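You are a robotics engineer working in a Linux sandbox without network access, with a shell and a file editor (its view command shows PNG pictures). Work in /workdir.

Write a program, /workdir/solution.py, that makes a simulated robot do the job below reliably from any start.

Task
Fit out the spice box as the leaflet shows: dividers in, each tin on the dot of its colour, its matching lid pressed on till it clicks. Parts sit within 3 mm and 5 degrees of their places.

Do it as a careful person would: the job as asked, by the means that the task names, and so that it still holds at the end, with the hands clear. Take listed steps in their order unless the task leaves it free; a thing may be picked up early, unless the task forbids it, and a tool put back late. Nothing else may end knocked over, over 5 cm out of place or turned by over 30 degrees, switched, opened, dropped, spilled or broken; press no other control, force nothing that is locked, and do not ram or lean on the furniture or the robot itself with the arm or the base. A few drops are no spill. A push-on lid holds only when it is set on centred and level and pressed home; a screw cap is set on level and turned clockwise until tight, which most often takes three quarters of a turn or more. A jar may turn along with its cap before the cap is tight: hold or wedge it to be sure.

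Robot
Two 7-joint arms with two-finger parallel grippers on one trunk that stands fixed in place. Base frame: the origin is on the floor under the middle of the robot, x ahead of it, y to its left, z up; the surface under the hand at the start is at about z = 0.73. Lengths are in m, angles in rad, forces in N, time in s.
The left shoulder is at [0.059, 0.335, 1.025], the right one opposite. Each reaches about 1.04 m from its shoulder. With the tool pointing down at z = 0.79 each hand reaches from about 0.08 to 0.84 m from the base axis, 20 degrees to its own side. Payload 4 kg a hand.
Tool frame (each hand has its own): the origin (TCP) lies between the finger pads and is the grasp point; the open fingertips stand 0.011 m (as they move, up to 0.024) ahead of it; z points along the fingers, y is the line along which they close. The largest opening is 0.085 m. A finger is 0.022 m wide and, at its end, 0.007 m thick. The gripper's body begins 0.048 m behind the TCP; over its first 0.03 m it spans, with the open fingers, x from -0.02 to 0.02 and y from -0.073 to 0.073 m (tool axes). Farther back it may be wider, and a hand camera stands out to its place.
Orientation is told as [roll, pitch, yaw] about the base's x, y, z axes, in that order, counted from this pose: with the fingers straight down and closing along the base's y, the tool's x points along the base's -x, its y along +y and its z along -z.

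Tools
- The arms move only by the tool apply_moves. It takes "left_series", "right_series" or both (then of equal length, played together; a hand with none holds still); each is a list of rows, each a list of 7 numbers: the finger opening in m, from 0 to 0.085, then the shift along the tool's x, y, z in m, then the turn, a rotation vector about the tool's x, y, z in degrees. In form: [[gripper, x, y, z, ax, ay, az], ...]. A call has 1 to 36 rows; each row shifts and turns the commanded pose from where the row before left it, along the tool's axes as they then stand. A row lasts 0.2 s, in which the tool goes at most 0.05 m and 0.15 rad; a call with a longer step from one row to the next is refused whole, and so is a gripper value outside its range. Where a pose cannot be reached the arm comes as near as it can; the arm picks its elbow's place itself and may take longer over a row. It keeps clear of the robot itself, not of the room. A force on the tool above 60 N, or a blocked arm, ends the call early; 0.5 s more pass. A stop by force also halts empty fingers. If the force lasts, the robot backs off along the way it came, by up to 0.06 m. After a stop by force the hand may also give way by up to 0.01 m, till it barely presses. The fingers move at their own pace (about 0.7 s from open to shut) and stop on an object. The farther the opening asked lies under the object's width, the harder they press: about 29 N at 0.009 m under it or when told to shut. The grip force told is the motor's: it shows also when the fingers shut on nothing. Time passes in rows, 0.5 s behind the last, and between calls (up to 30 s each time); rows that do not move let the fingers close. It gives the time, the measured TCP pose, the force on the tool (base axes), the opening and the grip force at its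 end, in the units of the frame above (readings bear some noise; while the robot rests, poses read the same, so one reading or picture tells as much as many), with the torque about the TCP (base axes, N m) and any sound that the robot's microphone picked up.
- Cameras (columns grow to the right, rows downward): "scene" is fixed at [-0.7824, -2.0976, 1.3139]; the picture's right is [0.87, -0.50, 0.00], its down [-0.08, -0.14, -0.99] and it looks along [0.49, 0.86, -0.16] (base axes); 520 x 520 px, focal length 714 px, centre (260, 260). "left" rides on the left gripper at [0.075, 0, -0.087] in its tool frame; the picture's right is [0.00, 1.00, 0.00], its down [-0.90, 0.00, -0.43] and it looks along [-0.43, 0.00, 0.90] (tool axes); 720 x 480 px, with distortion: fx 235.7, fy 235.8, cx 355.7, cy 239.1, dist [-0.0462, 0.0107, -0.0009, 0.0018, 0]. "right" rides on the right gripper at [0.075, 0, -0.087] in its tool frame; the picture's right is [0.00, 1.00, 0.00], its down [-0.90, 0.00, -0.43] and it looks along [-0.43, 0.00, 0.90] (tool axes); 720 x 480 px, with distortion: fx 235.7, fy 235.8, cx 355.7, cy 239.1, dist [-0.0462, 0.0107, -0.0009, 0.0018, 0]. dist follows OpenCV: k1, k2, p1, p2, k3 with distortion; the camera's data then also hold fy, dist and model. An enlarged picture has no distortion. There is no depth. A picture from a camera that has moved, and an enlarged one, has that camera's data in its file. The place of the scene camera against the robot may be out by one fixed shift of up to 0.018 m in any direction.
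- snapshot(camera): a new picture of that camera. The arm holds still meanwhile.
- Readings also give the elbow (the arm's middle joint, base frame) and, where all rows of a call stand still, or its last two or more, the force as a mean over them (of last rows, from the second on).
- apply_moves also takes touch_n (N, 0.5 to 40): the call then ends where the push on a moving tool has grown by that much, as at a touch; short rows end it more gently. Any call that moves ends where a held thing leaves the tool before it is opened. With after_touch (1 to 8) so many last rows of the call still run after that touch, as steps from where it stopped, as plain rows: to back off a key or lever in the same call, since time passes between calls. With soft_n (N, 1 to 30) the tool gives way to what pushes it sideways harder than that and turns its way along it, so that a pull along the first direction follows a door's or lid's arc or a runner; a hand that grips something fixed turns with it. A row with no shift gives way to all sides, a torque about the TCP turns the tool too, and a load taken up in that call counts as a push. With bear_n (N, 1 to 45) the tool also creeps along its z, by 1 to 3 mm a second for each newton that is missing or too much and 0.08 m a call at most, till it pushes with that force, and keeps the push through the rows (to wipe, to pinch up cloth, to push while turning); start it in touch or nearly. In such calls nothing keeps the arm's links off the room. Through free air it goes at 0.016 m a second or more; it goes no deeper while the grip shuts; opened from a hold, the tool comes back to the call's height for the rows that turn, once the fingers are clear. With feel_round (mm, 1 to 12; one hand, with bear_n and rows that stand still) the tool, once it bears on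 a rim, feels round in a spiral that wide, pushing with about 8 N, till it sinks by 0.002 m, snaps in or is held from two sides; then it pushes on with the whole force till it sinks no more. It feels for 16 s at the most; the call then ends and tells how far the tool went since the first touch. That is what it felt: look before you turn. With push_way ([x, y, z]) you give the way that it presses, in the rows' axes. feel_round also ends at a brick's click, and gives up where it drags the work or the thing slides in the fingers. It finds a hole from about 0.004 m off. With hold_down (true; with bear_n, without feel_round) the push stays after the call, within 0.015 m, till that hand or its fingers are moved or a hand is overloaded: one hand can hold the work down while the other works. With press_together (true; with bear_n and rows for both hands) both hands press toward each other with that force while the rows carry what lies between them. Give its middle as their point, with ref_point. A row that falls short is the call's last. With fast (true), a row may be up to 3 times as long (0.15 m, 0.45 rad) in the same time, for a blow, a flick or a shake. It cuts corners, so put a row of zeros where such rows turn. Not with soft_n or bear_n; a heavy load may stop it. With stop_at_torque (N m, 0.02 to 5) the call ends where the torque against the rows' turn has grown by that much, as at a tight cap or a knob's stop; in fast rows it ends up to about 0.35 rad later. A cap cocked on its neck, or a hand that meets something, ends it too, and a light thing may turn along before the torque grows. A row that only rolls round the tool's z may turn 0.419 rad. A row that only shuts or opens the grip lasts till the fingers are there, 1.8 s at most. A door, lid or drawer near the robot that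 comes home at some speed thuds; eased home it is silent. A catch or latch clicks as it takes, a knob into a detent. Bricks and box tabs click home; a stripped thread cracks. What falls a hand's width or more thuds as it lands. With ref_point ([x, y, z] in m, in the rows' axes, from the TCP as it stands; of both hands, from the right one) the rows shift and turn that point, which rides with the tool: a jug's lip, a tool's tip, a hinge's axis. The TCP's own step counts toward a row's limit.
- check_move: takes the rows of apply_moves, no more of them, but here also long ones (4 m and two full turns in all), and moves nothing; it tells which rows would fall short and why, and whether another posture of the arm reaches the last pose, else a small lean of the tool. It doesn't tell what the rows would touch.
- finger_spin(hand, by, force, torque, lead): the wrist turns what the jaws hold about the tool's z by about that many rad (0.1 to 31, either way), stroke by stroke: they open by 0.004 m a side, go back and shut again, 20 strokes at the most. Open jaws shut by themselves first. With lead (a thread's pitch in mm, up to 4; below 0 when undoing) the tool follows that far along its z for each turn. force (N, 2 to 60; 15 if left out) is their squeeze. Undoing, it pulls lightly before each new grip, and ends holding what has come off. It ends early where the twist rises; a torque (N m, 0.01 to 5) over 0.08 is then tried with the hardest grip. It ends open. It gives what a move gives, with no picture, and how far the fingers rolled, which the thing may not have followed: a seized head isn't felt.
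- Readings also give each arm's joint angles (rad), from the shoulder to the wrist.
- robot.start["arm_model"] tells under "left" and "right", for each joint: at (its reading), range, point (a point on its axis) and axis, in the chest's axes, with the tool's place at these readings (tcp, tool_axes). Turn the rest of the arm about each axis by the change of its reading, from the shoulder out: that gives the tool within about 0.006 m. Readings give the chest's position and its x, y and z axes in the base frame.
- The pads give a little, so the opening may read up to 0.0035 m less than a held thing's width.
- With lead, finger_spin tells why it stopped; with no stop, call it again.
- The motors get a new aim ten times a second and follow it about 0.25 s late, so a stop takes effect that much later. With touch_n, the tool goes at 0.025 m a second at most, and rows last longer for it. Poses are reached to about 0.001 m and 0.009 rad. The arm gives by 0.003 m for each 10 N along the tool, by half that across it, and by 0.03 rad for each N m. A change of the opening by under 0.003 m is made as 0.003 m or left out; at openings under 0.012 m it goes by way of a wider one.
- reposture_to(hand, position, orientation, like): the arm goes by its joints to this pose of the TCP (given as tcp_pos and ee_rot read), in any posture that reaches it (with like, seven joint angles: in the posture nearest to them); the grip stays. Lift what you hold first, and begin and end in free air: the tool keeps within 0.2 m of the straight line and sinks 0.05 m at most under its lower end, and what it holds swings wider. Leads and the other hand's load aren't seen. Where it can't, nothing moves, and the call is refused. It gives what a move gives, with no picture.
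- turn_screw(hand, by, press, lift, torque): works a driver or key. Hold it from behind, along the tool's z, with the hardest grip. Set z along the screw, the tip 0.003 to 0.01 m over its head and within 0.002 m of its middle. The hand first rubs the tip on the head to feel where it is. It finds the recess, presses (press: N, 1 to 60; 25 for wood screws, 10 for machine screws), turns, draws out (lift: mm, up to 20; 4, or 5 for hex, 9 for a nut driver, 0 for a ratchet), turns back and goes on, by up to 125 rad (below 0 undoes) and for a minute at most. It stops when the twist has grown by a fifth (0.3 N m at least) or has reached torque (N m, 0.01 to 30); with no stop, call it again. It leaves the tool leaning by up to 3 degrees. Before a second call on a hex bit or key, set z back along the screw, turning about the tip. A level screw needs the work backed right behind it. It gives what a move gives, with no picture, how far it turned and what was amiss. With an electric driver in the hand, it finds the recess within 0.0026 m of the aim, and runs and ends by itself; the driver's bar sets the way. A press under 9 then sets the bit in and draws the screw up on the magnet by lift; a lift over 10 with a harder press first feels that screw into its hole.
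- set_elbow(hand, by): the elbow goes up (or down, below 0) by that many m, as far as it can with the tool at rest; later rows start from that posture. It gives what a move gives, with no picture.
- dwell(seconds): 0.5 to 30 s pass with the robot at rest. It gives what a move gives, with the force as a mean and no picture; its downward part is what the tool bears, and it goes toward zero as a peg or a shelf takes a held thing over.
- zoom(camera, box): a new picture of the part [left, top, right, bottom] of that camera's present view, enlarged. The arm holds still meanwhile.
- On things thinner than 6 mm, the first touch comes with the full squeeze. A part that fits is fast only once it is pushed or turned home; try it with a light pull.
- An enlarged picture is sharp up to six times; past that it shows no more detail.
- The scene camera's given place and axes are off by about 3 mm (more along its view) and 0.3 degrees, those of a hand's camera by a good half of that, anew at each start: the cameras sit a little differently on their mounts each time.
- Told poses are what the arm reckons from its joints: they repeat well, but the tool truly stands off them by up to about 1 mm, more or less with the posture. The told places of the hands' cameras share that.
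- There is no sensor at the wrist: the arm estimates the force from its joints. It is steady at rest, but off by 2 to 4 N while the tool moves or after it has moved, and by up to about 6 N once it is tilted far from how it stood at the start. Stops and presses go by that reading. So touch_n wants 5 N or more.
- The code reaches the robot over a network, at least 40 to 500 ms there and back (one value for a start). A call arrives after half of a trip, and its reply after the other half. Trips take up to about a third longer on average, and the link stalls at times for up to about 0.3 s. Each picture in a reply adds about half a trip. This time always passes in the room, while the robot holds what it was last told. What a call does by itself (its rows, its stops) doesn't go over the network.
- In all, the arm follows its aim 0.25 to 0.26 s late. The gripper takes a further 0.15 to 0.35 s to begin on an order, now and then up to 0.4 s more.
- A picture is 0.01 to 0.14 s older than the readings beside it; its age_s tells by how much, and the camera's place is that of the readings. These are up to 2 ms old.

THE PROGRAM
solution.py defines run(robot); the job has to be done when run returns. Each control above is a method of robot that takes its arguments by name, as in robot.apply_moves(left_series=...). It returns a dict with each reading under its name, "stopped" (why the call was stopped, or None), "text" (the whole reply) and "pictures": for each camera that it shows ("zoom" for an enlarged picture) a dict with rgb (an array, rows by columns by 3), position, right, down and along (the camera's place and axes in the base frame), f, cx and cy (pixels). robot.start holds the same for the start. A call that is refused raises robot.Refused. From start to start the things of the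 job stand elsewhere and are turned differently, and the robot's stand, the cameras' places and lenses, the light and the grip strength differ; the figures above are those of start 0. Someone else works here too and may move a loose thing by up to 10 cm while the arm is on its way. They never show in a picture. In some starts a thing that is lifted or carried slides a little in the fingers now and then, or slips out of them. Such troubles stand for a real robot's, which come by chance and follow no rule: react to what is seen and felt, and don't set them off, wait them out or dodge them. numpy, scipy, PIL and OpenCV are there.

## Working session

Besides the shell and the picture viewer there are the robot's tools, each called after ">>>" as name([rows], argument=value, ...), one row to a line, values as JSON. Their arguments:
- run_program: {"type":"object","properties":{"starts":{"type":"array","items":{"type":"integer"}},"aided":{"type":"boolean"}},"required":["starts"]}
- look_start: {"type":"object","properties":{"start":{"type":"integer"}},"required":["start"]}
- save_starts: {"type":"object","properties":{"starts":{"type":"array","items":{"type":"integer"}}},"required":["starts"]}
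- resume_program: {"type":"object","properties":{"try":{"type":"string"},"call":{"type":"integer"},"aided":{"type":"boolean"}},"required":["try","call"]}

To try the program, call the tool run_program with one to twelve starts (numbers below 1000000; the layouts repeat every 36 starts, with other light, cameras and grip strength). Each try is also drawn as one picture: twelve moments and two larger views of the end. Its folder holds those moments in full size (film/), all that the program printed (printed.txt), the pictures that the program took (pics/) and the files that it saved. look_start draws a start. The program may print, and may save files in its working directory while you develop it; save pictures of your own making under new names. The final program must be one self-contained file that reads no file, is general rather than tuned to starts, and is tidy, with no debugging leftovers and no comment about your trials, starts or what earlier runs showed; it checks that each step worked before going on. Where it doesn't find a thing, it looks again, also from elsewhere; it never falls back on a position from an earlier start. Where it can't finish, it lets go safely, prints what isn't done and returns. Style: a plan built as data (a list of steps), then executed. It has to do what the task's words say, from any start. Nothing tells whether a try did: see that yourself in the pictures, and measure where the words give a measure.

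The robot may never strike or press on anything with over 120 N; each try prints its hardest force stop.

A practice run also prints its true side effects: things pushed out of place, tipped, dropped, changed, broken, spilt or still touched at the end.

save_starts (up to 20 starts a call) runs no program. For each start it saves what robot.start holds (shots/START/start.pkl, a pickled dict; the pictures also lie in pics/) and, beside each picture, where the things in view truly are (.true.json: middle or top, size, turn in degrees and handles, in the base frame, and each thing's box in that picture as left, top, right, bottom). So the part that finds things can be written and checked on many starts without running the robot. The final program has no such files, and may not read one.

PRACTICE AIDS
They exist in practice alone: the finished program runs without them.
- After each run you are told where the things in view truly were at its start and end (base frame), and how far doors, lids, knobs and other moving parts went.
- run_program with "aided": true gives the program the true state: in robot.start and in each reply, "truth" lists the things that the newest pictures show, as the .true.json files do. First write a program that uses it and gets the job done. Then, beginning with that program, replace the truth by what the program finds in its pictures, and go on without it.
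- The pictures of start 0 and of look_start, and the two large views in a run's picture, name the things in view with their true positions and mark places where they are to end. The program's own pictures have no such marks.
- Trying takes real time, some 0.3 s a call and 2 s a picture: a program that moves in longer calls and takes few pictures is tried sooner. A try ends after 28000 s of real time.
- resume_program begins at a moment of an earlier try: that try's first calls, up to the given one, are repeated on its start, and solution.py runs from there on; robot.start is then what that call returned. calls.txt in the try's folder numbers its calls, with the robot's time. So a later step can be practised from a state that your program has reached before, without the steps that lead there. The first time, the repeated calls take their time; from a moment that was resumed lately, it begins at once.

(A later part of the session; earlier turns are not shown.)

```bash
cd /workdir; cat src/p4_arm.py; cat src/p5_plan.py
```

```text
# ---------------------------------------------------------------- the arms

SETTLING = 7 * MM


class Setback(Exception):
    """A move or a check did not go as it should."""


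class Lost(Setback):
    """A setback after which it is no longer known where things are."""


def tool_axes(spin, roll=0.0, pitch=0.0):
    """The tool pointing down, leaning by a roll and a pitch at once, then turned about the vertical."""
    return turn(yaw=spin) @ Rotation.from_rotvec([roll, pitch, 0]).as_matrix() @ TOOL_DOWN


def tool_spin(pose):
    axes = pose.R @ TOOL_DOWN
    return math.atan2(axes[1, 0] - axes[0, 1], axes[0, 0] + axes[1, 1])


def tool_angles(pose):
    """Spin, roll and pitch."""
    spin = tool_spin(pose)
    return np.r_[spin, Rotation.from_matrix(turn(yaw=-spin) @ pose.R @ TOOL_DOWN).as_rotvec()[:2]]


def leans(pose):
    return pose.R[2, 2] > -math.cos(4 * DEG)


class Hand:
    """One arm with its gripper and camera.  goal is the pose it was last told, pose the one it reads."""

    def __init__(self, robot, side):
        self.robot, self.side = robot, side
        self.mirror = 1 if side == "left" else -1
        self.shoulder = SHOULDER * [1, self.mirror, 1]
        self.camera = robot.snapshot(camera=side)["pictures"][side]
        self.optics, self.offset, self.sounds = Optics(), np.zeros(3), ""
        self.take_in(robot.start)
        self.goal, self.grip = self.pose, FULL_OPENING

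    def take_in(self, reply):
        names = ("tcp_pos", "ee_rot", "gripper_width", "wrist_force", "joint angles")
        position, angles, self.opening, force, joints = (reply[f"{self.side}_{name}"] for name in names)
        self.pose = Pose(position + self.offset, turn(*angles) @ TOOL_DOWN)
        self.force, self.wrist_angle = np.array(force), self.mirror * joints[6]
        self.twisted = abs(joints[2]) > 0.6
        self.sounds += " ".join(line for line in reply["text"].splitlines() if line.startswith("heard"))

    def bearing(self, point):
        return math.atan2(*(point - self.shoulder)[1::-1])

    def stretch(self, pose):
        return np.linalg.norm(pose([0, 0, -WRIST_TO_TCP]) - self.shoulder)

    def wrist_turn(self, pose):
        """About how far the last joint is turned at this pose."""
        return wrap(self.bearing(pose([0, 0, -WRIST_TO_TCP])) - math.pi - tool_spin(pose))

    def reaches(self, *poses):
        return all(WRIST_RANGE[0] < self.stretch(pose) < WRIST_RANGE[1] and abs(self.wrist_turn(pose)) < WRIST_TURN
                   for pose in poses)

    def stance(self, pose, wrist_angle=0.0):
        """Position, spin, roll and pitch, with the spin counted so that the last joint is nearest to this angle."""
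        spin, roll, pitch = tool_angles(pose)
        middle = self.bearing(pose([0, 0, -WRIST_TO_TCP])) - math.pi - wrist_angle
        return np.r_[pose.p, middle + wrap(spin - middle), roll, pitch]

    def leaning_out(self, point, spin):
        """The tool at this point, leaning out from the shoulder as much as its reach needs."""
        sideways = turn(yaw=self.bearing(point))[:, 1]
        for lean in np.arange(0, 60 * DEG, 2 * DEG):
            pose = Pose(point, Rotation.from_rotvec(-lean * sideways).as_matrix() @ tool_axes(spin))
            if self.stretch(pose) < WRIST_RANGE[1] - 0.01:
                break
        return pose

    def way_to(self, target):
        """A leaning tool does its turning well within reach."""
        def drawn_in(pose):
            out = (pose.p - self.shoulder) * [1, 1, 0]
            return pose.shifted(out * min(0, 0.45 / np.linalg.norm(out) - 1))

        turning = abs(self.stance(target)[3] - self.stance(self.goal, self.wrist_angle)[3]) > 30 * DEG
        if turning and (leans(self.goal) or leans(target)):
            return [drawn_in(self.goal), drawn_in(target), target]
        return [target]

    def rows(self, targets, step, turn_step=TURN_STEP):
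        """Rows that lead from the goal through the targets."""
        rows, at, start = [], self.goal, self.stance(self.goal, self.wrist_angle)
        for end in map(self.stance, targets):
            change = end - start
            count = math.ceil(max(np.linalg.norm(change[:3]) / step, np.linalg.norm(change[3:]) / turn_step, 1))
            for stance in np.linspace(start, end, count + 1)[1:]:
                pose = Pose(stance[:3], tool_axes(*stance[3:]))
                row, at = at.inverse() @ pose, pose
                rows.append([self.grip, *row.p.tolist(), *Rotation.from_matrix(row.R).as_rotvec(degrees=True).tolist()])
            start = end
        return rows

    def can_follow(self, *targets):
        reply = self.robot.check_move(**{f"{self.side}_series": self.rows(targets, 0.2, 0.5)})
        return "fall short" not in reply["text"]

    def play(self, *targets, step=0.045, rest=0, **guards):
        """Goes through the targets and rests for some rows; tells why it ended early, if it did."""
        rows = self.rows(targets, step) + [[self.grip, 0, 0, 0, 0, 0, 0]] * rest
        for first in range(0, len(rows), 36):
            try:
                reply = self.robot.apply_moves(**{f"{self.side}_series": rows[first:first + 36]}, **guards)
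                why = reply["stopped"] or ("a pose was out of reach" if "out of reach" in reply["text"] else None)
                self.take_in(reply)
            except self.robot.Refused as refusal:
                why = str(refusal)
            if why:
                self.goal = self.pose
                return why
        self.goal = targets[-1] if targets else self.goal
        return None

    def move(self, *targets, **how):
        why = self.play(*targets, **how)
        if why:
            raise Setback(why)

    def unwind(self, pose):
        """Goes to a pose in free air by the joints, and ends in the plain posture with the elbow up."""
        plain = [-self.mirror * self.bearing(pose.p), 0.2, 0, 1.6, 0, 1.35, self.mirror * self.wrist_turn(pose)]
        angles = Rotation.from_matrix(pose.R @ TOOL_DOWN).as_euler("xyz")
        try:
            self.take_in(self.robot.reposture_to(hand=self.side, position=pose.p.tolist(), orientation=angles.tolist(),
                                                 like=plain))
            self.goal = self.pose
        except self.robot.Refused:
            self.move(*self.way_to(pose))

    def lift(self, rise, **how):
        self.move(self.goal.shifted(rise * UP), **how)

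    def lower(self, height, step, touches=(6,), line=UP):
        """Goes down a line to a height or a touch, trying these forces in turn; tells how far it falls short."""
        for touch in touches:
            why = self.play(self.goal.shifted((height - self.pose.p[2]) * line / line[2]), step=step, touch_n=touch)
            if why and "left the tool" in why:
                raise Lost(why)
            if self.pose.p[2] - height < 7 * MM:
                break
        return self.pose.p[2] - height

    def settle(self, target, points, tolerance):
        """Works off the joints' friction until these points of the tool stand over their places at the target.

        It starts SETTLING above the target and sinks step by step, so the joints end up as they go when lowering.
        """
        middle = points.mean(0)
        self.move(target.shifted(SETTLING * UP), rest=1)
        for height in np.linspace(SETTLING, 0, 8)[1:]:
            if np.linalg.norm((target(points) - self.pose(points))[:, :2], axis=1).max() < tolerance:
                return
            twist = Rotation.from_matrix(target.R @ self.pose.R.T).as_rotvec()
            axes = Rotation.from_rotvec(0.7 * twist).as_matrix() @ self.goal.R
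            place = self.goal(middle) + 0.7 * (target(middle) - self.pose(middle))
            place[2] = target(middle)[2] + height
            self.move(Pose(place - axes @ middle, axes), rest=1)

    def wiggle(self, radius):
        """Circles once about where it stands, sinking a little as it goes."""
        middle = self.goal
        for point, depth in zip([*ring(radius, 0, count=6).points, np.zeros(3)], np.linspace(0.7, 2.8, 7) * MM):
            self.move(middle.shifted(point - depth * UP), rest=1)

        self.grip = float(np.clip(opening, 0, FULL_OPENING))
        self.move(rest=3)

    def look(self, points=None):
        """A picture of the whole view, or an enlarged one of the part of it that holds these points."""
        if points is None:
            picture = self.robot.snapshot(camera=self.side)["pictures"][self.side]
        else:
            full = np.array(self.camera["rgb"].shape[1::-1])
            lens = Lens(self.camera, self.pose @ CAMERA_IN_TOOL, self.opening, self.optics)
            pixels = np.clip(lens.project(points)[0], 0, full)
            middle = (pixels.max(0) + pixels.min(0)) / 2
            half = np.clip(np.max((pixels.max(0) - middle + 20) / full), 0.1, 0.5) * full
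            middle = np.clip(middle, half, full - half)
            box = np.rint([*(middle - half), *(middle + half)]).astype(int).tolist()
            picture = self.robot.zoom(camera=self.side, box=box)["pictures"]["zoom"]
        view = View(picture, self.opening, self.optics)
        self.offset = self.offset + view.tool.p - self.pose.p
        self.pose = view.tool
        return view
# ---------------------------------------------------------------- the plan

@dataclass(frozen=True)
class Step:
    """A part, and where it goes in the frame of the box."""
    kind: str
    colour: str
    spot: tuple
    yaw: float = 0.0

    def __str__(self):
        return str(Thing(self.kind, Pose(), self.colour))

    def takes(self, thing):
        return (thing.kind, thing.colour) == (self.kind, self.colour)

    @property
    def tin(self):
        return Step("tin", self.colour, self.spot)

    @property
    def home(self):
        height = SIZES[self.kind][2]
        top = SIZES["tin"][2] + LID_ABOVE_TIN if self.kind == "lid" else height
        return Pose([*self.spot, BOX_FLOOR + top - height / 2], turn(yaw=self.yaw))


PLAN = [Step("long", "", (0, 0)),
        *(Step("short", "", (slot * CELL_PITCH, 0), math.pi / 2) for slot in (-1, 0, 1)),
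        *(Step("tin", colour, tuple(dot)) for colour, dot in DOTS.items()),
        *(Step("lid", colour, tuple(dot)) for colour, dot in DOTS.items())]
LAST_LOOKS = [step for step in PLAN if step.kind == "lid"]          # a step that is done is only checked again

HOVER = 0.10                                        # the hand travels and looks from this far over its grasps
GRIP_DEPTH = {"long": 17 * MM, "short": 17 * MM, "tin": 20 * MM, "lid": 11.5 * MM}
# Where along a part the hand may grip, the best first: that puts a divider's end right under the camera.
GRIP_ALONG = {"long": (29, 87, 104), "short": (-22, -42, -52)}
GRIP_ALONG_TUMBLED = {"long": (29, 44, 14, 58, 72, 80, 87, 95, 104), "short": (30, 38, 46, 50, 54, 15),
                      "tin": (14, 3, 22), "lid": (0.5, 5, 9)}
GRIP_GAPS = {16 * MM: 0, 7 * MM: 12, 4 * MM: 26}    # how much wider than a part the fingers open, and what that costs
CROWDED = 70                                        # the cost of a grasp from which a neighbour is first taken away
HEMMED_IN = 90                                      # and that from which the part is first pushed free
RELEASE = 8 * MM
TAKING_GAP = 20 * MM
PARKING_AREA = (0.32, 0.66, -0.10, 0.78)
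PITCHES = np.array([0, 6, -6, 12, -12, 18, -18, 24, -24, 30, -30, 36, -36, 42, -42]) * DEG
ROLLS = np.array([0, 3, -3, 6, -6, 9, -9, 12, -12, 16, -16]) * DEG


def above(pose):
    return pose.shifted(HOVER * UP)


def viewpoint(tool):
    """From here the camera sees past the hand and its load to where the tool is going."""
    return tool @ Pose([0, 0, HOVER / tool.R[2, 2]])


def drawn_back(tool):
    return tool @ Pose([0, 0, -0.06])


def alike_poses(kind, pose):
    """The poses in which a part is the same as in this one."""
    return [Pose(pose.p, turn(yaw=yaw) @ pose.R) for yaw in np.arange(0, 360, 15 if kind in ROUND else 180) * DEG]


def nearest_alike(kind, pose, like):
    return min(alike_poses(kind, pose), key=lambda alike: abs(wrap(alike.yaw - like.yaw)))


@dataclass
class Grasp:
    cost: float
    tool: Pose
    width: float
    opening: float
    line: np.ndarray = field(default_factory=UP.copy)       # along which the fingers come down


def jaw_frames(thing):
    """Frames at the middle of a part for jaws that close along y, with z upward; each with the contact's half sizes."""
    (x, y, z), pose = SIZES[thing.kind] / 2, thing.pose
    long, axis = pose.R[:, 0], pose.R[:, 2]
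    if thing.kind in DIVIDERS:
        choices = [(way * pose.R[:, k], np.cross(long, pose.R[:, k]), half)
                   for k, half in ((1, (x, y, z)), (2, (x, z, y))) for way in SIGNS]
    else:
        level = np.cross(UP, axis) if pose.tilt > DEG else pose.R[:, 1]
        diameters = Rotation.from_rotvec(np.outer(np.arange(0, 360, 15) * DEG, axis)).apply(unit(level))
        choices = [(across, axis, (0, y, z)) if abs(axis[2]) > 0.5 else (across, np.cross(axis, across), (z, y, 0))
                   for across in diameters]
        choices += [(way * axis, upward_across(axis), (0, z, y)) for way in SIGNS if abs(axis[2]) < 0.5]
    for across, upward, half in choices:
        if abs(across[2]) < (0.75 if thing.kind in DIVIDERS else 0.5):
            upward = upward * np.sign(upward[2])
            yield Pose(pose.p, np.column_stack([np.cross(across, upward), across, upward])), np.array(half)


def can_stand(kind, held, width):
    """Whether a part that is held so can be stood upright on the table by the same hand."""
    tool = held.inverse()
    return (tool.R[2, 2] < -math.cos(52 * DEG) and abs(tool.R[2, 1]) < 0.3
            and tool(hand_outline(width))[:, 2].min() > 1.5 * MM - SIZES[kind][2] / 2)


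def takings(kind, held, width):
    """Poses, in the frame of a part that is held so, in which the other hand has room to take it by its top."""
    length, thickness, height = SIZES[kind]
    alongs = sorted(np.arange(-length / 2 + 0.012, length / 2 - 0.011, 7 * MM), key=abs) if kind in DIVIDERS else [0]
    openings = (width + 2 * RELEASE, thickness + TAKING_GAP)
    for along, spin in itertools.product(alongs, np.arange(0, 360, 180 if kind in DIVIDERS else 30) * DEG):
        tool = Pose([along, 0, height / 2 - GRIP_DEPTH[kind] + fingertip(thickness)], tool_axes(spin))
        pairs = ((held @ tool, *openings), ((held @ tool).inverse(), *openings[::-1]))
        if all(block.gap(pose(hand_outline(other))).min() > 5 * MM
               for pose, one, other in pairs for block in hand_blocks(one)):
            yield tool


def righting_cost(kind, held, width):
    return 0 if can_stand(kind, held, width) else 10 if any(takings(kind, held, width)) else 45


class Table:
    """What stands where: the box with the parts fitted into it, the loose parts, and the rest."""

    def __init__(self):
        self.box, self.rack, self.clutter = None, None, None
        self.loose, self.fitted = [], {}
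        self.snags = []                             # poses of the tool at which something went wrong

    def part(self, step):
        return Thing(step.kind, self.box.pose @ self.fitted[step], step.colour)

    def count_as_loose(self, step):
        self.loose.append(self.part(step))
        del self.fitted[step]

    def things(self, without=()):
        inside = [self.part(step) for step in self.fitted if step not in without]
        return [thing for thing in [self.box, self.rack, *inside, *self.loose] if thing and thing not in without]

    def missing(self, kind, load=None):
        """The colours of the parts of this kind that are neither in the box nor in the hand."""
        colours = [step.colour for step in PLAN if step.kind == kind and step not in self.fitted]
        if load and load.kind == kind:
            colours.remove(load.colour)
        return colours

    def find_box(self, views):
        """Finds the box, either way round as its dots tell, or else as it was before; tells whether it is there."""
        before = self.box
        for pose in find_block(views, "box"):
            near = best_views(views, pose.p)
            either_way = [Thing("box", pose @ Pose(R=turn(yaw=yaw))) for yaw in (0, math.pi)]
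            self.box = min(either_way, key=lambda box: (abs(wrap(box.pose.yaw - before.pose.yaw)) if self.fitted
                                                        else dot_misfit(near, box)))
            inside = [self.part(step) for step in self.fitted]
            if any(fit([view], BOX_RIM, self.box.pose, BOX_SPAN, inside, passes=3).sure() for view in near):
                return True
        self.box = before
        return False

    def find(self, views, load):
        """Finds afresh the loose parts that rest on the table or in the rack; tells whether that is all of them."""
        self.loose = []
        self.box.pose = refined(views, "box", self.box.pose, self.things()).pose
        self.rack = next((Thing("rack", refined(views, "rack", pose).pose) for pose in find_block(views, "rack")), None)
        for kind in ("lid", "tin"):
            self.loose += find_round(views, kind, self.missing(kind, load), self.things())
        for kind in DIVIDERS:
            self.loose += find_dividers(views, kind, len(self.missing(kind, load)), self.things())
        return not self.unfound(load)

    def unfound(self, load):
        """The steps whose parts are not in the box, not in the hand and not known to lie anywhere."""
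        steps = [step for step in PLAN if step not in self.fitted]
        for thing in self.loose + [load] * bool(load):
            steps.remove(next(step for step in steps if step.takes(thing)))
        return steps

    def crowding(self, points, blocks, roomy=7 * MM):
        """A cost for coming near other things; there is no going through the known ones."""
        gap = min([block.gap(points).min() for block in blocks] + [roomy])
        if gap < 0.8 * MM or points[:, 2].min() < TABLE_Z:
            return math.inf
        return (3 * (roomy - gap) + max(0, roomy + 6 * MM - self.clutter.gap(points).min())) / MM

    def ranked(self, hand, grasps, without):
        """The grasps that the hand can reach and has room for, the best first."""
        grasps = [grasp for grasp in grasps if hand.reaches(grasp.tool, above(grasp.tool))]
        blocks = blocks_near(self.things(without), grasps[0].tool.p, 0.3) if grasps else []
        for grasp in grasps:
            grasp.cost += self.crowding(grasp.tool(hand_outline(grasp.opening)), blocks)
            grasp.cost += 0.6 * hand.wrist_turn(grasp.tool) ** 2
            grasp.cost += 10 * sum(np.linalg.norm((snag.p - grasp.tool.p)[:2]) < 7 * MM
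                                   and abs(wrap(snag.yaw - grasp.tool.yaw)) < 25 * DEG for snag in self.snags)
        return sorted((grasp for grasp in grasps if grasp.cost < math.inf), key=lambda grasp: grasp.cost)

    def grasp_at(self, thing, frame, half, along, roll, pitch, blocks):
        """The pads on the top of a part, with the fingertips raised clear of what it rests on."""
        width, line = 2 * half[1], upward_across(frame.R[:, 1])
        depth = min(GRIP_DEPTH[thing.kind], 2 * half[2] or math.inf)
        steady = np.column_stack([np.cross(frame.R[:, 1], line), frame.R[:, 1], line])
        axes = steady @ Rotation.from_euler("XY", [roll, pitch]).as_matrix() @ TOOL_DOWN
        tool = Pose(frame([-along, 0, max(half[2] - depth / 2, 0)]) + axes[:, 2] * (depth / 2 - fingertip(width)), axes)
        tool = tool.shifted(max(0, TABLE_Z + 1.8 * MM - tool(hand_outline(width))[:, 2].min()) * line / line[2])
        rises = np.arange(0, max(0.55 * depth, 2.5 * MM) if half[2] else 6 * MM, MM)
        tips = tool(hand_outline(width)[:20]) + rises[:, None, None] * line
        clear = np.all([block.gap(tips).min(1) > 1.7 * MM for block in blocks] + [rises >= 0], axis=0)
        rise = rises[np.argmax(clear)]
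        cost = (2 * abs(roll) + abs(pitch) + 1.5 * math.acos(line[2])) / DEG + 2 * rise / MM
        return Grasp(cost, tool.shifted(rise * line), width, width, line)

    def grasps(self, hand, thing, without):
        """An upright part is gripped with the least lean within reach; a tumbled one so that it can be righted."""
        blocks, grasps = blocks_near(self.things(without), thing.pose.p, SIZES[thing.kind][0] / 2 + 0.04), []
        rolls = ROLLS if thing.upright and thing.kind in DIVIDERS else [0]
        leans_tried = sorted(itertools.product(rolls, PITCHES), key=lambda lean: 2 * abs(lean[0]) + abs(lean[1]))
        for frame, half in jaw_frames(thing):
            alongs, rank_cost = (GRIP_ALONG, 25) if thing.upright else (GRIP_ALONG_TUMBLED, 1)
            for rank, along in enumerate(np.outer(alongs[thing.kind], [MM, -MM]).ravel() if half[0] else [0]):
                tried = (self.grasp_at(thing, frame, half, along, *lean, blocks) for lean in leans_tried)
                reached = (grasp for grasp in tried if hand.reaches(grasp.tool, above(grasp.tool)))
                for grasp in itertools.islice(reached, 1 if thing.upright else 7):
                    grasps += [replace(grasp, cost=grasp.cost + rank_cost * rank + extra, opening=grasp.width + gap)
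                               for gap, extra in GRIP_GAPS.items()]
        grasps = self.ranked(hand, grasps, without)[:60]
        for grasp in grasps if not thing.upright else []:
            grasp.cost += righting_cost(thing.kind, grasp.tool.inverse() @ thing.pose, grasp.width)
        return sorted(grasps, key=lambda grasp: grasp.cost)

    def trouble(self, hand, thing, without):
        return min((grasp.cost for grasp in self.grasps(hand, thing, without)), default=math.inf)

    def next_to_take(self, hand, step):
        """What lies on the box, or the part for this step that is easiest to grip; or else a neighbour in its way."""
        @functools.cache
        def trouble(thing):
            return self.trouble(hand, thing, [thing])

        parts = ([thing for thing in self.loose if self.box.body.gap([*thing.pose.p[:2], self.box.pose.p[2]]) < 0]
                 or [thing for thing in self.loose if step.takes(thing)])
        if not parts:
            raise Lost(f"the {step} is nowhere in sight")
        part = min(parts, key=lambda part: trouble(part) + 50 * (not part.upright))
        if trouble(part) > CROWDED:
            outline = part.pose(SHAPES[part.kind].points)
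            neighbours = [thing for thing in self.loose if thing is not part and thing.body.gap(outline).min() < 0.03]
            part = min(neighbours, key=trouble, default=part)
        return part, trouble(part)

    def ways_out(self, hand, thing):
        """Level shifts, along a divider or any way for the rest, that make a part easier to grip; with their costs."""
        outline, blocks = thing.pose(SHAPES[thing.kind].points), blocks_near(self.things([thing]), thing.pose.p, 0.3)

        def clear(shift):
            return all(block.gap(outline + shift).min() > min(block.gap(outline).min(), 0) - 4 * MM for block in blocks)

        def cost(shift):
            moved = replace(thing, pose=thing.pose.shifted(shift))
            return self.trouble(hand, moved, [thing]) + 0.2 * np.linalg.norm(shift) / MM

        present = cost(np.zeros(3))
        for heading in thing.pose.yaw + np.arange(0, 360, 180 if thing.kind in DIVIDERS else 45) * DEG:
            shifts = np.outer(np.arange(0.03, 0.02 + 0.6 * SIZES[thing.kind][0], 0.02), turn(yaw=heading)[:, 0])
            rated = sorted((cost(shift), tuple(shift)) for shift in itertools.takewhile(clear, shifts))
            yield from ((cost, np.array(shift)) for cost, shift in rated[:1] if cost < present - 10)

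    def shoves(self, hand, thing):
        """Strokes of the shut fingers that push a part out of a tight place, the best first: start, end, its shift."""
        outline, blocks = thing.pose(SHAPES[thing.kind].points), blocks_near(self.things([thing]), thing.pose.p, 0.35)
        rated = []
        for trouble, shift in self.ways_out(hand, thing):
            ahead = unit(shift)
            rear = thing.pose.p + ahead * ((outline - thing.pose.p) @ ahead).min()
            for quarter, aside, depth in itertools.product(range(4), range(-15, 16, 3), range(5, 22, 4)):
                tip = rear - 0.022 * ahead + aside * MM * np.cross(UP, ahead)
                tip[2] = outline[:, 2].max() - depth * MM
                spin = math.atan2(ahead[1], ahead[0]) + quarter * math.pi / 2
                start = Pose(tip + fingertip(0) * UP, tool_axes(spin))
                end = start.shifted(shift + 0.011 * ahead)
                swept = np.linspace(start(hand_outline(0)), end(hand_outline(0)), 12).reshape(-1, 3)
                pushes = tip[2] > TABLE_Z + 2 * MM and thing.body.gap(swept).min() < -MM
                if pushes and hand.reaches(above(start), above(end)):
                    cost = trouble + self.crowding(swept, blocks) + abs(aside) - depth + hand.wrist_turn(start) ** 2
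                    rated.append((cost, start, end, shift))
        return [stroke for cost, *stroke in sorted(rated, key=lambda stroke: stroke[0]) if cost < math.inf]

    def free_places(self, thing, near):
        """Poses on the bare table, standing upright with room all round, the best first."""
        points = grid(PARKING_AREA, 0.02, TABLE_Z + SIZES[thing.kind][2] / 2).reshape(-1, 3)
        reach = SIZES[thing.kind][0] / 2 - SIZES[thing.kind][1] / 2
        obstacles = [self.box.body, self.clutter] + [other.body for other in self.things([thing, self.box])]
        places = []
        for yaw in np.arange(0, math.pi, math.pi if thing.kind in ROUND else math.pi / 8):
            axes = turn(yaw=yaw)
            spine = points[:, None] + np.linspace(-reach, reach, 13)[:, None] * axes[:, 0]
            spine[..., 2] = TABLE_Z + 4 * MM
            gaps = np.min([obstacle.gap(spine) for obstacle in obstacles], axis=(0, 2)) - SIZES[thing.kind][1] / 2
            costs = 8 * np.maximum(0.05 - gaps, 0) + 0.5 * np.linalg.norm(points - near, axis=1)
            places += [(cost, Pose(point, axes)) for cost, point, gap in zip(costs, points, gaps) if gap > 0.02]
        return [pose for _, pose in sorted(places, key=lambda place: place[0])]
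```

```bash
cd /workdir; sed -n 1,290p src/p6_job.py
```

```text
# ---------------------------------------------------------------- the job

REST = {"left": Pose([0.40, 0.48, 1.02], tool_axes(-150 * DEG)),
        "right": Pose([0.30, -0.42, 1.08], tool_axes(-90 * DEG))}
SURVEY_Z = 0.945
SEARCH_RADIUS = 0.16
SEARCH_PLACES = [(x, y) for y in (0.32, 0.12, 0.52, -0.08, 0.72) for x in (0.56, 0.76, 0.36)]
SURVEYS = [[(x, y, -90 * DEG) for row, y in enumerate((0.74, 0.52, 0.30, 0.08, -0.14))
            for x in (0.40, 0.58, 0.76)[::(-1) ** row]],
           [(x, y, -180 * DEG) for row, y in enumerate((-0.06, 0.14, 0.34, 0.54, 0.74))
            for x in (0.68, 0.52, 0.36)[::(-1) ** row]]]
MEETING = np.array([0.47, 0.08, 0.92])              # where the left hand passes a part to the right
# A part is let go if it stops less than this far over its place: a divider that binds in its slots comes free by that.
ENTERED = {"long": 26 * MM, "short": 26 * MM, "tin": 10 * MM, "lid": 3.5 * MM}
SEATED = 2.5 * MM
WELL_PLACED = 1.4 * MM
PRESS_FORCES = {"long": (3, 15), "short": (3, 15), "lid": (17, 40)}        # the least and the most, in N
TRIES = 14


@dataclass
class Load:
    """A part in a hand.  Marks are its edges that the camera saw just after the grip, in the tool's frame."""
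    hand: Hand
    thing: Thing
    width: float
    held: Pose
    marks: Edges = None
    ready: bool = False                             # it sits in the fingers as is needed to fit it

    def gripped(self):
        return abs(self.hand.opening - self.width + MM) < 3 * MM

    def body(self, margin=0.0):
        body = self.thing.body
        return Block(self.hand.pose @ self.held, body.half + margin, body.round)

    def sag(self, view):
        """How far the top of a divider has sunk under the camera, as its width there tells."""
        if self.thing.kind not in DIVIDERS:
            return 0.0
        pose = view.tool @ self.held
        shown = fit([view], SHAPES[self.thing.kind], pose, (3 * MM, MM, 4 * MM, 0, 6 * DEG, 0.4 * DEG), passes=3)
        spot = [self.held.inverse()([0.055, 0, 0])[0], 0, SIZES[self.thing.kind][2] / 2]
        return (pose(spot) - shown.pose(spot))[2]

    def foot(self):
        """The two ends of its underside, in the tool's frame."""
        return self.held(SIZES[self.thing.kind] / 2 * [[1, 0, -1], [-1, 0, -1]])


def squared(held, kind):
    """The pose of a part in the tool's frame, once the pads have centred it and set it square to them."""
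    if kind in ROUND:
        across = held.R.T @ [0, 1, 0]
        held = held @ Pose(R=turn(yaw=math.atan2(-across[0], across[1])))
    axis = held.R[:, np.argmax(np.abs(held.R[1]))]
    twist = Rotation.from_rotvec(np.cross(axis, [0, np.sign(axis[1]), 0])).as_matrix()
    return Pose(held.p * [1, 0, 1], twist @ held.R)


class Job:
    def __init__(self, robot):
        self.hand, self.helper = Hand(robot, "left"), Hand(robot, "right")
        self.table, self.load = Table(), None
        self.calibrated, self.lost, self.to_press = False, True, set()
        self.places_to_search = itertools.cycle(SEARCH_PLACES)

    # ------------------------------------------------------------ looking

    def look(self, points=None):
        view = self.hand.look(points)
        view.load = self.load and self.load.body()
        return view

    def look_from(self, pose, points=None):
        self.hand.move(*self.hand.way_to(pose), rest=2)
        return self.look(points)

    def look_at_box(self, spin, height):
        box = self.table.box
        eye = np.r_[box.pose.p[:2], TABLE_Z + height]
        return self.look_from(self.hand.leaning_out(eye - tool_axes(spin) @ CAMERA_IN_TOOL.p, spin), box.body.corners())

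    def look_round(self, place, radius):
        """Enlarged views of a place from four sides, as far as they can be reached."""
        hand, views = self.hand, []
        corners = Block(Pose(place), np.array([radius, radius, 0.03]), True).corners()
        for spin in hand.bearing(place) - np.array([55, 135, 225, 305]) * DEG:
            axes = tool_axes(spin)
            eye = np.r_[(place + 0.1 * axes[:, 0])[:2], TABLE_Z + 0.28]
            with contextlib.suppress(Setback):
                views.append(self.look_from(hand.leaning_out(eye - axes @ CAMERA_IN_TOOL.p, spin), corners))
        return views

    def inspect(self, step, place, radius):
        """Looks closely for the part of a step, which may lie any way within this radius of a place."""
        place, radius = np.r_[place[:2], TABLE_Z + 0.03], max(radius, SIZES[step.kind][0] / 2 + 0.03)
        views, others = self.look_round(place, radius), self.table.things()
        area = np.add.outer(place[:2], (radius + 0.03) * SIGNS).ravel()
        for worth, thing in find_tumbled(views, area, step.kind, step.colour, others)[:1]:
            if worth > 0.25 and radius > SEARCH_RADIUS - MM:
                return self.inspect(step, thing.pose.p, 0.07)
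            if worth > 0.42:
                return stood_level(views, thing, others)
        return None

    def account_for_parts(self, views, known):
        """Looks closely at the parts that are not where they were known to be, and seeks those that weren't found."""
        table = self.table
        moved = [thing for thing in table.loose if known and not any(map(thing.is_where, known))]
        gone = [thing for thing in known if not any(map(thing.is_where, table.loose))]
        table.loose = [thing for thing in table.loose if thing not in moved]

        def leads(step):
            for things, radius in ((moved, 0.07), (gone, SEARCH_RADIUS)):
                for thing in [thing for thing in things if step.takes(thing)]:
                    things.remove(thing)
                    yield thing.pose.p, radius
            for _, thing in find_tumbled(views, WORK_AREA, step.kind, step.colour, table.things())[:3]:
                yield thing.pose.p, 0.07
            for place in itertools.islice(self.places_to_search, 3):
                yield place, SEARCH_RADIUS

        for step in table.unfound(self.load and self.load.thing):
            table.loose += itertools.islice(filter(None, (self.inspect(step, *lead) for lead in leads(step))), 1)
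        table.clutter = Clutter(views, table.things())

    def survey(self):
        """Looks the table over, and again from elsewhere if something isn't found."""
        table, known, views = self.table, self.table.loose, []
        if not self.load or self.load.hand is self.hand:
            self.rest(self.helper)
        if not self.load:
            self.hand.grip = FULL_OPENING
        if self.hand.twisted:
            self.rest(self.hand)
        for stops in SURVEYS:
            for x, y, spin in stops:
                with contextlib.suppress(Setback):
                    views.append(self.look_from(self.hand.leaning_out(np.array([x, y, SURVEY_Z]), spin)))
            if len(views) < len(stops) / 2:
                raise Setback("the hand cannot move over the table")
            self.hand.optics.table = table_tint(views)
            if not table.find_box(views):
                continue
            self.calibrated = self.calibrated or calibrate(
                [self.look_at_box(spin * DEG, height) for spin, height in
                 ((-90, 0.21), (-180, 0.29), (-270, 0.21), (-225, 0.25))], table.box)
            self.lost = not self.calibrated
            if self.calibrated and table.find(views, self.load and self.load.thing):
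                break
        if self.lost:
            raise Lost("the box is nowhere in sight")
        self.account_for_parts(views, known)

    def locate(self, thing, without=(), shift=8 * MM, view=None):
        """Finds a thing again where it is thought to be, in this view or in a new, enlarged one."""
        view = view or self.look(Block(thing.pose, thing.body.half + shift, thing.body.round).corners())
        lie = thing.pose.levelled().inverse() @ thing.pose
        yaw = shift / SIZES[thing.kind][0] * (math.sin(lie.tilt) if thing.kind in ROUND else 1)
        found = fit([view], SHAPES[thing.kind].moved(lie), thing.pose.levelled(), (shift, shift, 0, 0, 0, yaw),
                    self.table.things(without), passes=3)
        if not (found.sure() if thing.upright else found.support() > 0.35):
            raise Lost(f"the {thing} is not where it was")
        thing.pose = found.pose @ lie

    def locate_fitted(self, step):
        """Finds the box, and a part in it; a lid and its tin go together."""
        table = self.table
        self.locate(table.box)
        thing = table.part(step)
        try:
            self.locate(thing, [step], 5 * MM)
        except Lost:
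            if step.kind != "lid":
                table.count_as_loose(step)
            raise
        table.fitted[step] = table.box.pose.inverse() @ thing.pose
        if step.kind == "lid":
            table.fitted[step.tin].p[:2] = table.fitted[step].p[:2]

    # ------------------------------------------------------------ taking and holding

    @staticmethod
    def first_within_reach(hand, grasps):
        reached = (grasp for grasp in grasps[:8] if hand.can_follow(*hand.way_to(above(grasp.tool)), grasp.tool))
        return next(reached, None)

    def grip(self, thing, without):
        """Brings the fingers down round a part, sees that it is still there, and closes them."""
        hand = self.hand
        grasp = self.first_within_reach(hand, self.table.grasps(hand, thing, without))
        if not grasp:
            raise Lost(f"there is no room to grip the {thing}")
        hand.grip = grasp.opening
        hand.move(*hand.way_to(above(grasp.tool)), rest=2)
        planned = thing.pose.inverse() @ grasp.tool
        self.locate(thing, without)
        tool = thing.pose @ planned
        hand.settle(tool.shifted(0.055 * grasp.line / grasp.line[2]), hand_outline(hand.grip)[:20], MM)
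        short_by = hand.lower(tool.p[2], step=5 * MM, touches=(6, 6), line=grasp.line)
        if short_by > 2 * MM or abs(hand.opening - hand.grip) > 3 * MM:
            raise Setback(f"the fingers met something on their way down to the {thing}")
        self.locate(thing, without, 3 * MM)
        hand.set_grip(grasp.width - 12 * MM)
        load = Load(hand, thing, grasp.width, squared(hand.pose.inverse() @ thing.pose, thing.kind))
        if not load.gripped():
            hand.set_grip(grasp.opening)
            raise Lost(f"the fingers did not close on the {thing}")
        return load

    def push_free(self, thing):
        """Pushes a part with the shut fingers to where there is room to grip it, if there is a way to."""
        hand = self.hand
        for start, end, shift in self.table.shoves(hand, thing)[:8]:
            if hand.can_follow(*hand.way_to(above(start)), start, end):
                hand.grip = 0.0
                hand.move(*hand.way_to(above(start)), rest=4)
                hand.settle(start.shifted(0.055 * UP), hand_outline(0)[:20], MM)
                if hand.lower(start.p[2], step=5 * MM, touches=(6, 6)) < 2 * MM:
                    hand.play(end, step=4 * MM, touch_n=10)
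                    hand.move(hand.goal.shifted(-5 * MM * unit(shift)), step=4 * MM)
                    thing.pose = thing.pose.shifted(shift)
                raise Lost(f"the {thing} had to be pushed free")

    def take(self, thing):
        """Grips a loose part and lifts it."""
        self.load = load = self.grip(thing, [thing])
        self.table.loose.remove(thing)
        if thing.upright:
            view = self.hand.look(load.body(5 * MM).corners())
            shown = fit([view], SHAPES[thing.kind], view.tool @ load.held, (1.5 * MM, MM, MM, 0, 0.4 * DEG, 0))
            load.marks = height_marks(view, DETAILS[thing.kind], shown.pose).moved(view.tool.inverse())
            load.ready = shown.sure()
        self.hand.lift(15 * MM, step=5 * MM)
        self.hand.lift(HOVER - 15 * MM)

    def check_load(self):
        """Sees that the part still sits in the fingers as it did, and gives the view."""
        load = self.load
        if not load.gripped():
            raise Lost(f"the {load.thing} has slipped out of the fingers")
        view = self.hand.look(load.body(5 * MM).corners())
        ends = [load.marks[np.sign(load.marks.points[:, 0] - load.held.p[0]) == end] for end in SIGNS]
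        hits = [Profiles(view, marks, view.tool, MM).hits(0.4 * MM) for marks in ends]
        if any(len(each) > 2 and each.mean() < 0.4 for each in hits) or load.sag(view) > 2.3 * MM:
            load.ready = False
            raise Setback(f"the {load.thing} has slid in the fingers")
        return view

    def meetings(self):
        """Poses of the left hand, and of the right in the load's frame, for passing it over; the easiest first."""
        hand, helper, load = self.hand, self.helper, self.load
        choices = []
        for rank, grip in enumerate(itertools.islice(takings(load.thing.kind, load.held, load.width), 8)):
            pointing = (load.held @ grip).R[:, 2]
            between, along = unit(pointing - UP), pointing + UP + 1e-6
            axes = Rotation.align_vectors([(0, 1, 0), -UP], [between, along], [math.inf, 1])[0].as_matrix()
            for pitch, yaw in itertools.product(np.arange(-180, 180, 30) * DEG, np.array([0, 20, -20, 40, -40]) * DEG):
                giving = Pose(R=turn(0, pitch, yaw) @ axes)
                giving.p = MEETING - giving(load.held.p)
                taking = giving @ load.held @ grip
                upward = max(giving.R[2, 2], taking.R[2, 2])
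                if upward < 0.15 and hand.reaches(giving) and helper.reaches(taking, drawn_back(taking)):
                    strain = hand.wrist_turn(giving) ** 2 + helper.wrist_turn(taking) ** 2 + 8 * yaw ** 2
                    choices.append((strain + 8 * upward + 0.3 * rank, giving, grip))
        return [choice[1:] for choice in sorted(choices, key=lambda choice: choice[0])]

    def hand_over(self):
        """Passes a tumbled part to the right hand, which takes it by its top; tells whether there is a way to."""
        hand, helper, load = self.hand, self.helper, self.load
        for giving, grip in self.meetings()[:40]:
            taking = giving @ load.held @ grip
            if hand.can_follow(*hand.way_to(giving)) and helper.can_follow(*helper.way_to(drawn_back(taking)), taking):
                break
        else:
            return False
        hand.move(*hand.way_to(giving), rest=2)
        taking = hand.pose @ load.held @ grip
        taken = Load(helper, load.thing, SIZES[load.thing.kind][1], squared(grip.inverse(), load.thing.kind))
        helper.grip = taken.width + TAKING_GAP
        helper.move(*helper.way_to(drawn_back(taking)), rest=2)
        helper.move(taking, step=5 * MM, touch_n=8)
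        helper.set_grip(taken.width - 12 * MM)
        if not taken.gripped():
            raise Setback(f"the right hand did not close on the {load.thing}")
        self.load = taken
        hand.set_grip(load.width + 2 * RELEASE)
        hand.move(drawn_back(hand.goal), step=0.02)
```

```bash
cd /workdir; sed -n 291,560p src/p6_job.py
```

```text
        self.rest(hand)
        return True

    # ------------------------------------------------------------ putting down

    def placing(self, load, target):
        """The best of the tool's poses that put the load at this pose, or at one like it."""
        hand = load.hand
        spin = hand.stance(hand.goal)[3]
        grasps = [Grasp(0.3 * abs(hand.stance(tool)[3] - spin), tool, load.width, load.width + RELEASE)
                  for tool in (pose @ load.held.inverse() for pose in alike_poses(load.thing.kind, target))]
        grasp = self.first_within_reach(hand, self.table.ranked(hand, grasps, ()))
        return grasp and grasp.tool

    def let_go(self, load):
        load.hand.set_grip(load.width + RELEASE)
        self.load = None
        load.hand.lift(0.025, step=8 * MM)
        load.hand.lift(HOVER - 0.025, rest=1)

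    def rest(self, hand):
        rest = REST[hand.side]
        if np.linalg.norm(hand.pose.p - rest.p) > 0.02 or hand.twisted:
            hand.play(Pose([*hand.goal.p[:2], max(hand.goal.p[2], 0.97)], hand.goal.R))
            hand.unwind(rest)

    def put_down(self, lie):
        """Sets the load down on a free place, lying so in the frame of that place; tells whether it can."""
        load, hand = self.load, self.load.hand
        half = SIZES[load.thing.kind] / 2
        lie = lie.shifted(-(half[2] + Block(lie, half, load.thing.kind in ROUND).corners()[:, 2].min()) * UP)
        for place in self.table.free_places(load.thing, hand.goal.p)[:600]:
            tool = self.hand.reaches(Pose(place.p + 0.13 * UP, tool_axes(math.pi))) and self.placing(load, place @ lie)
            if tool:
                break
        else:
            return False
        high = above(tool).shifted(0.05 * UP)
        hand.move(*hand.way_to(high if hand.reaches(high) else above(tool)), rest=1)
        hand.lower(tool.p[2] + 0.02, step=5 * MM, touches=(6, 15, 15))      # a firm push levels a part that hangs askew
        hand.lower(tool.p[2] - 5 * MM, step=3 * MM, touches=(6, 15))
        if not load.gripped():
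            raise Lost(f"the {load.thing} has slipped out of the fingers")
        load.thing.pose = tool @ load.held
        self.table.loose.append(load.thing)
        self.let_go(load)
        self.rest(self.helper)
        return True

    def park(self):
        """Stands the load upright for the left hand to take afresh, or else lays it where there is room to grip it."""
        load, pose = self.load, self.load.thing.pose
        if (load.thing.upright or can_stand(load.thing.kind, load.held, load.width)) and self.put_down(Pose()):
            return
        if load.hand is self.hand and not load.thing.upright and self.hand_over():
            return self.park()
        if load.hand is not self.hand or not self.put_down(pose.levelled().inverse() @ pose):
            raise Setback(f"there is no free place for the {load.thing}")
        raise Lost(f"the {load.thing} has to be gripped another way")

    def target(self, step):
        """Where the part must go: a lid on its tin, the rest at their places in the box."""
        table = self.table
        home = step.home
        if step.kind == "lid":
            home.p = np.r_[table.fitted[step.tin].p[:2], home.p[2] + LID_SNAP]
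        return nearest_alike(step.kind, table.box.pose @ home, self.load.body().pose)

    def set_in(self, step):
        """Sets the load into its place and lets it go."""
        hand, load, table = self.hand, self.load, self.table
        tool = self.placing(load, self.target(step))
        if not tool:
            load.ready = False
            raise Setback(f"the {step} needs another grip")
        hand.move(*hand.way_to(viewpoint(tool)), rest=2)
        if step.kind == "lid":
            self.locate_fitted(step.tin)
        else:
            self.locate(table.box)
        mouth = (10 * MM if step.kind == "lid" else SIZES["long"][2]) * UP      # how far above its place it enters
        hand.move((self.target(step) @ load.held.inverse()).shifted(mouth + (SETTLING + 6 * MM) * UP), rest=2)
        view = self.check_load()
        if step.kind in DIVIDERS:
            shown = fit([view], SHAPES[step.kind], load.body().pose, (1.5 * MM, MM, MM, 0, 0, 0.4 * DEG))
            offset = load.body().pose.inverse() @ shown.pose
            load.held = load.held @ Pose(offset.p * [1, 1, 0], offset.R)
            view.load = load.body()
            self.locate(table.box, shift=2 * MM, view=view)
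        target = self.target(step)
        tool = target @ load.held.inverse()
        entry = tool.shifted(mouth)
        if step.kind in DIVIDERS:
            hand.settle(entry, load.foot(), 0)
            hand.lower(entry.p[2] - 1.5 * MM, step=2 * MM)
            hand.wiggle(1.5 * MM)
        else:
            hand.settle(entry.shifted(3 * MM * UP), load.foot(), 0.45 * MM)
        for radius in (2.5 * MM, 4 * MM, 0):
            short_by = hand.lower(tool.p[2] - 4 * MM, step=2.5 * MM) - 4 * MM
            if short_by < ENTERED[step.kind] and load.gripped():
                table.fitted[step] = table.box.pose.inverse() @ target
                if step.kind == "lid" or step.kind in DIVIDERS and short_by > SEATED:
                    self.to_press.add(step)
                return self.let_go(load)
            if radius and hand.pose.p[2] > entry.p[2] - 6 * MM:
                hand.wiggle(radius)
        load.ready = False
        raise Setback(f"the {step} does not go into its place")

    def press(self, step):
        """Presses on the middle of a part with the shut fingertips until a lid clicks, or a divider is down."""
        hand, table = self.hand, self.table
        tip, top = np.array([0, 0, fingertip(0)]), table.part(step).pose(SIZES[step.kind][2] / 2 * UP)
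        touching = Pose(top + tip, tool_axes(tool_spin(hand.goal)))
        hand.grip = 0.0
        hand.move(touching.shifted(0.05 * UP), rest=3)
        hand.settle(touching.shifted(0.032 * UP), tip[None], 1.2 * MM)
        free_force = hand.force[2]
        hand.lower(touching.p[2] - 4 * MM, step=2 * MM, touches=(5, 5))
        start, spot = hand.goal, hand.pose(tip)
        inward = -turn(yaw=hand.bearing(top))[:, 0]

        def home():
            return "snap" in hand.sounds if step.kind == "lid" else hand.pose(tip)[2] < top[2] + 2 * MM

        for _ in range(14):
            if hand.force[2] - free_force > PRESS_FORCES[step.kind][not home()]:
                break
            drift = (hand.pose(tip) - spot) * [1, 1, 0]
            hand.move(hand.goal.shifted(3.5 * MM * (0.14 * inward - UP) - drift), rest=2)
        self.to_press.remove(step)
        pressed = home()
        if pressed:
            table.fitted[step].p[2] = step.home.p[2]
        else:
            table.count_as_loose(step)
        hand.move(start, start.shifted(3 * MM * UP), step=4 * MM)
        hand.grip = FULL_OPENING / 2
        hand.move(start.shifted(0.085 * UP), rest=1)
        if not pressed:
            raise Lost(f"the {step} cannot be pressed home")

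    def shift(self, step):
        """Moves a tin, or a tin by its lid, onto the middle of its dot."""
        hand, table = self.hand, self.table
        load = self.grip(table.part(step), [step, step.tin])
        tool = hand.pose.shifted(((table.box.pose @ step.home).p - load.body().pose.p) * [1, 1, 0])
        try:
            hand.lift(SETTLING + 3 * MM, step=4 * MM)
            hand.settle(tool.shifted(3 * MM * UP), load.foot(), 0.4 * MM)
            hand.lower(tool.p[2] - 3 * MM, step=2 * MM, touches=(5, 5))
        finally:
            self.let_go(load)
        table.fitted[step].p[:2] = step.spot

    # ------------------------------------------------------------ the steps

    def fetch(self, step):
        """Gets the part for a step into the left hand, upright and held in a known way."""
        for _ in range(5):
            load = self.load
            if load and load.ready and step.takes(load.thing):
                return
            if load:
                self.park()
            if self.hand.twisted:
                self.rest(self.hand)
            thing, trouble = self.table.next_to_take(self.hand, step)
            if trouble > HEMMED_IN:
                self.push_free(thing)
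            self.take(thing)
        raise Setback(f"the {step} does not sit well in the fingers")

    def check(self, step):
        """Looks at a fitted part, and sets a tin right that is off its dot."""
        hand, table = self.hand, self.table
        for _ in range(4):
            spot = table.part(step).pose.p[:2]
            if np.linalg.norm(hand.pose.p[:2] - spot) > 0.04:
                spin = (-135, -190, -100, -225)[len(table.snags) % 4] * DEG
                hand.move(*hand.way_to(Pose([*spot, TABLE_Z + 0.19], tool_axes(spin))), rest=2)
            self.locate_fitted(step)
            if step.kind in DIVIDERS or np.linalg.norm(table.fitted[step].p[:2] - step.spot) < WELL_PLACED:
                return
            self.shift(step)
        raise Setback(f"the {step} does not stay on its dot")

    def fit_part(self, step):
        if step.kind == "lid" and step.tin not in self.table.fitted:
            self.fit_part(step.tin)
        if step not in self.table.fitted:
            self.fetch(step)
            self.hand.sounds = ""
            self.set_in(step)
        if step in self.to_press:
            self.press(step)
        self.check(step)

    def back_off(self):
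        """Gets both hands into free air, and forgets a load that is no longer gripped."""
        helper, holder = self.helper, self.load and self.load.hand
        if holder is not helper and np.linalg.norm(helper.pose.p - REST["right"].p) > 0.02:
            helper.set_grip(0.03)
            helper.move(drawn_back(helper.goal), step=0.02)
            self.rest(helper)
        if holder:
            self.load.thing.pose.p = self.load.body().pose.p
        for hand in (helper, self.hand):
            if hand.pose.p[2] < TABLE_Z + 0.18:
                hand.play(hand.goal.shifted(0.03 * UP), step=8 * MM)
                hand.play(Pose([*hand.goal.p[:2], TABLE_Z + 0.19], hand.goal.R))
        if holder:
            holder.play(rest=3)
            if not self.load.gripped():
                self.table.loose.append(self.load.thing)
                self.load, self.lost = None, True
                self.rest(helper)

    def carry_out(self, step):
        for attempt in range(TRIES):
            try:
                if attempt:
                    self.back_off()
                if self.lost:
                    self.survey()
                self.fit_part(step)
                return True
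            except Setback as setback:
                print(f"{step}: {setback}")
                self.table.snags.append(self.hand.goal)
                self.lost |= isinstance(setback, Lost)
        return False

    def withdraw(self):
        """Puts down what is still held, and takes the hands clear."""
        with contextlib.suppress(Setback):
            self.back_off()
            if self.load:
                self.park()
        with contextlib.suppress(Setback):
            if self.load:
                self.load.hand.lower(TABLE_Z, step=5 * MM, touches=(6, 6))
                self.let_go(self.load)
        for hand in (self.helper, self.hand):
            with contextlib.suppress(Setback):
                self.rest(hand)

    def run(self):
        for number, step in enumerate(PLAN + LAST_LOOKS):
            if not self.carry_out(step):
                print("Not done:", ", ".join(map(str, PLAN[number:] or [step])))
                return


def run(robot):
    job = Job(robot)
    try:
        job.run()
    finally:
        job.withdraw()
```

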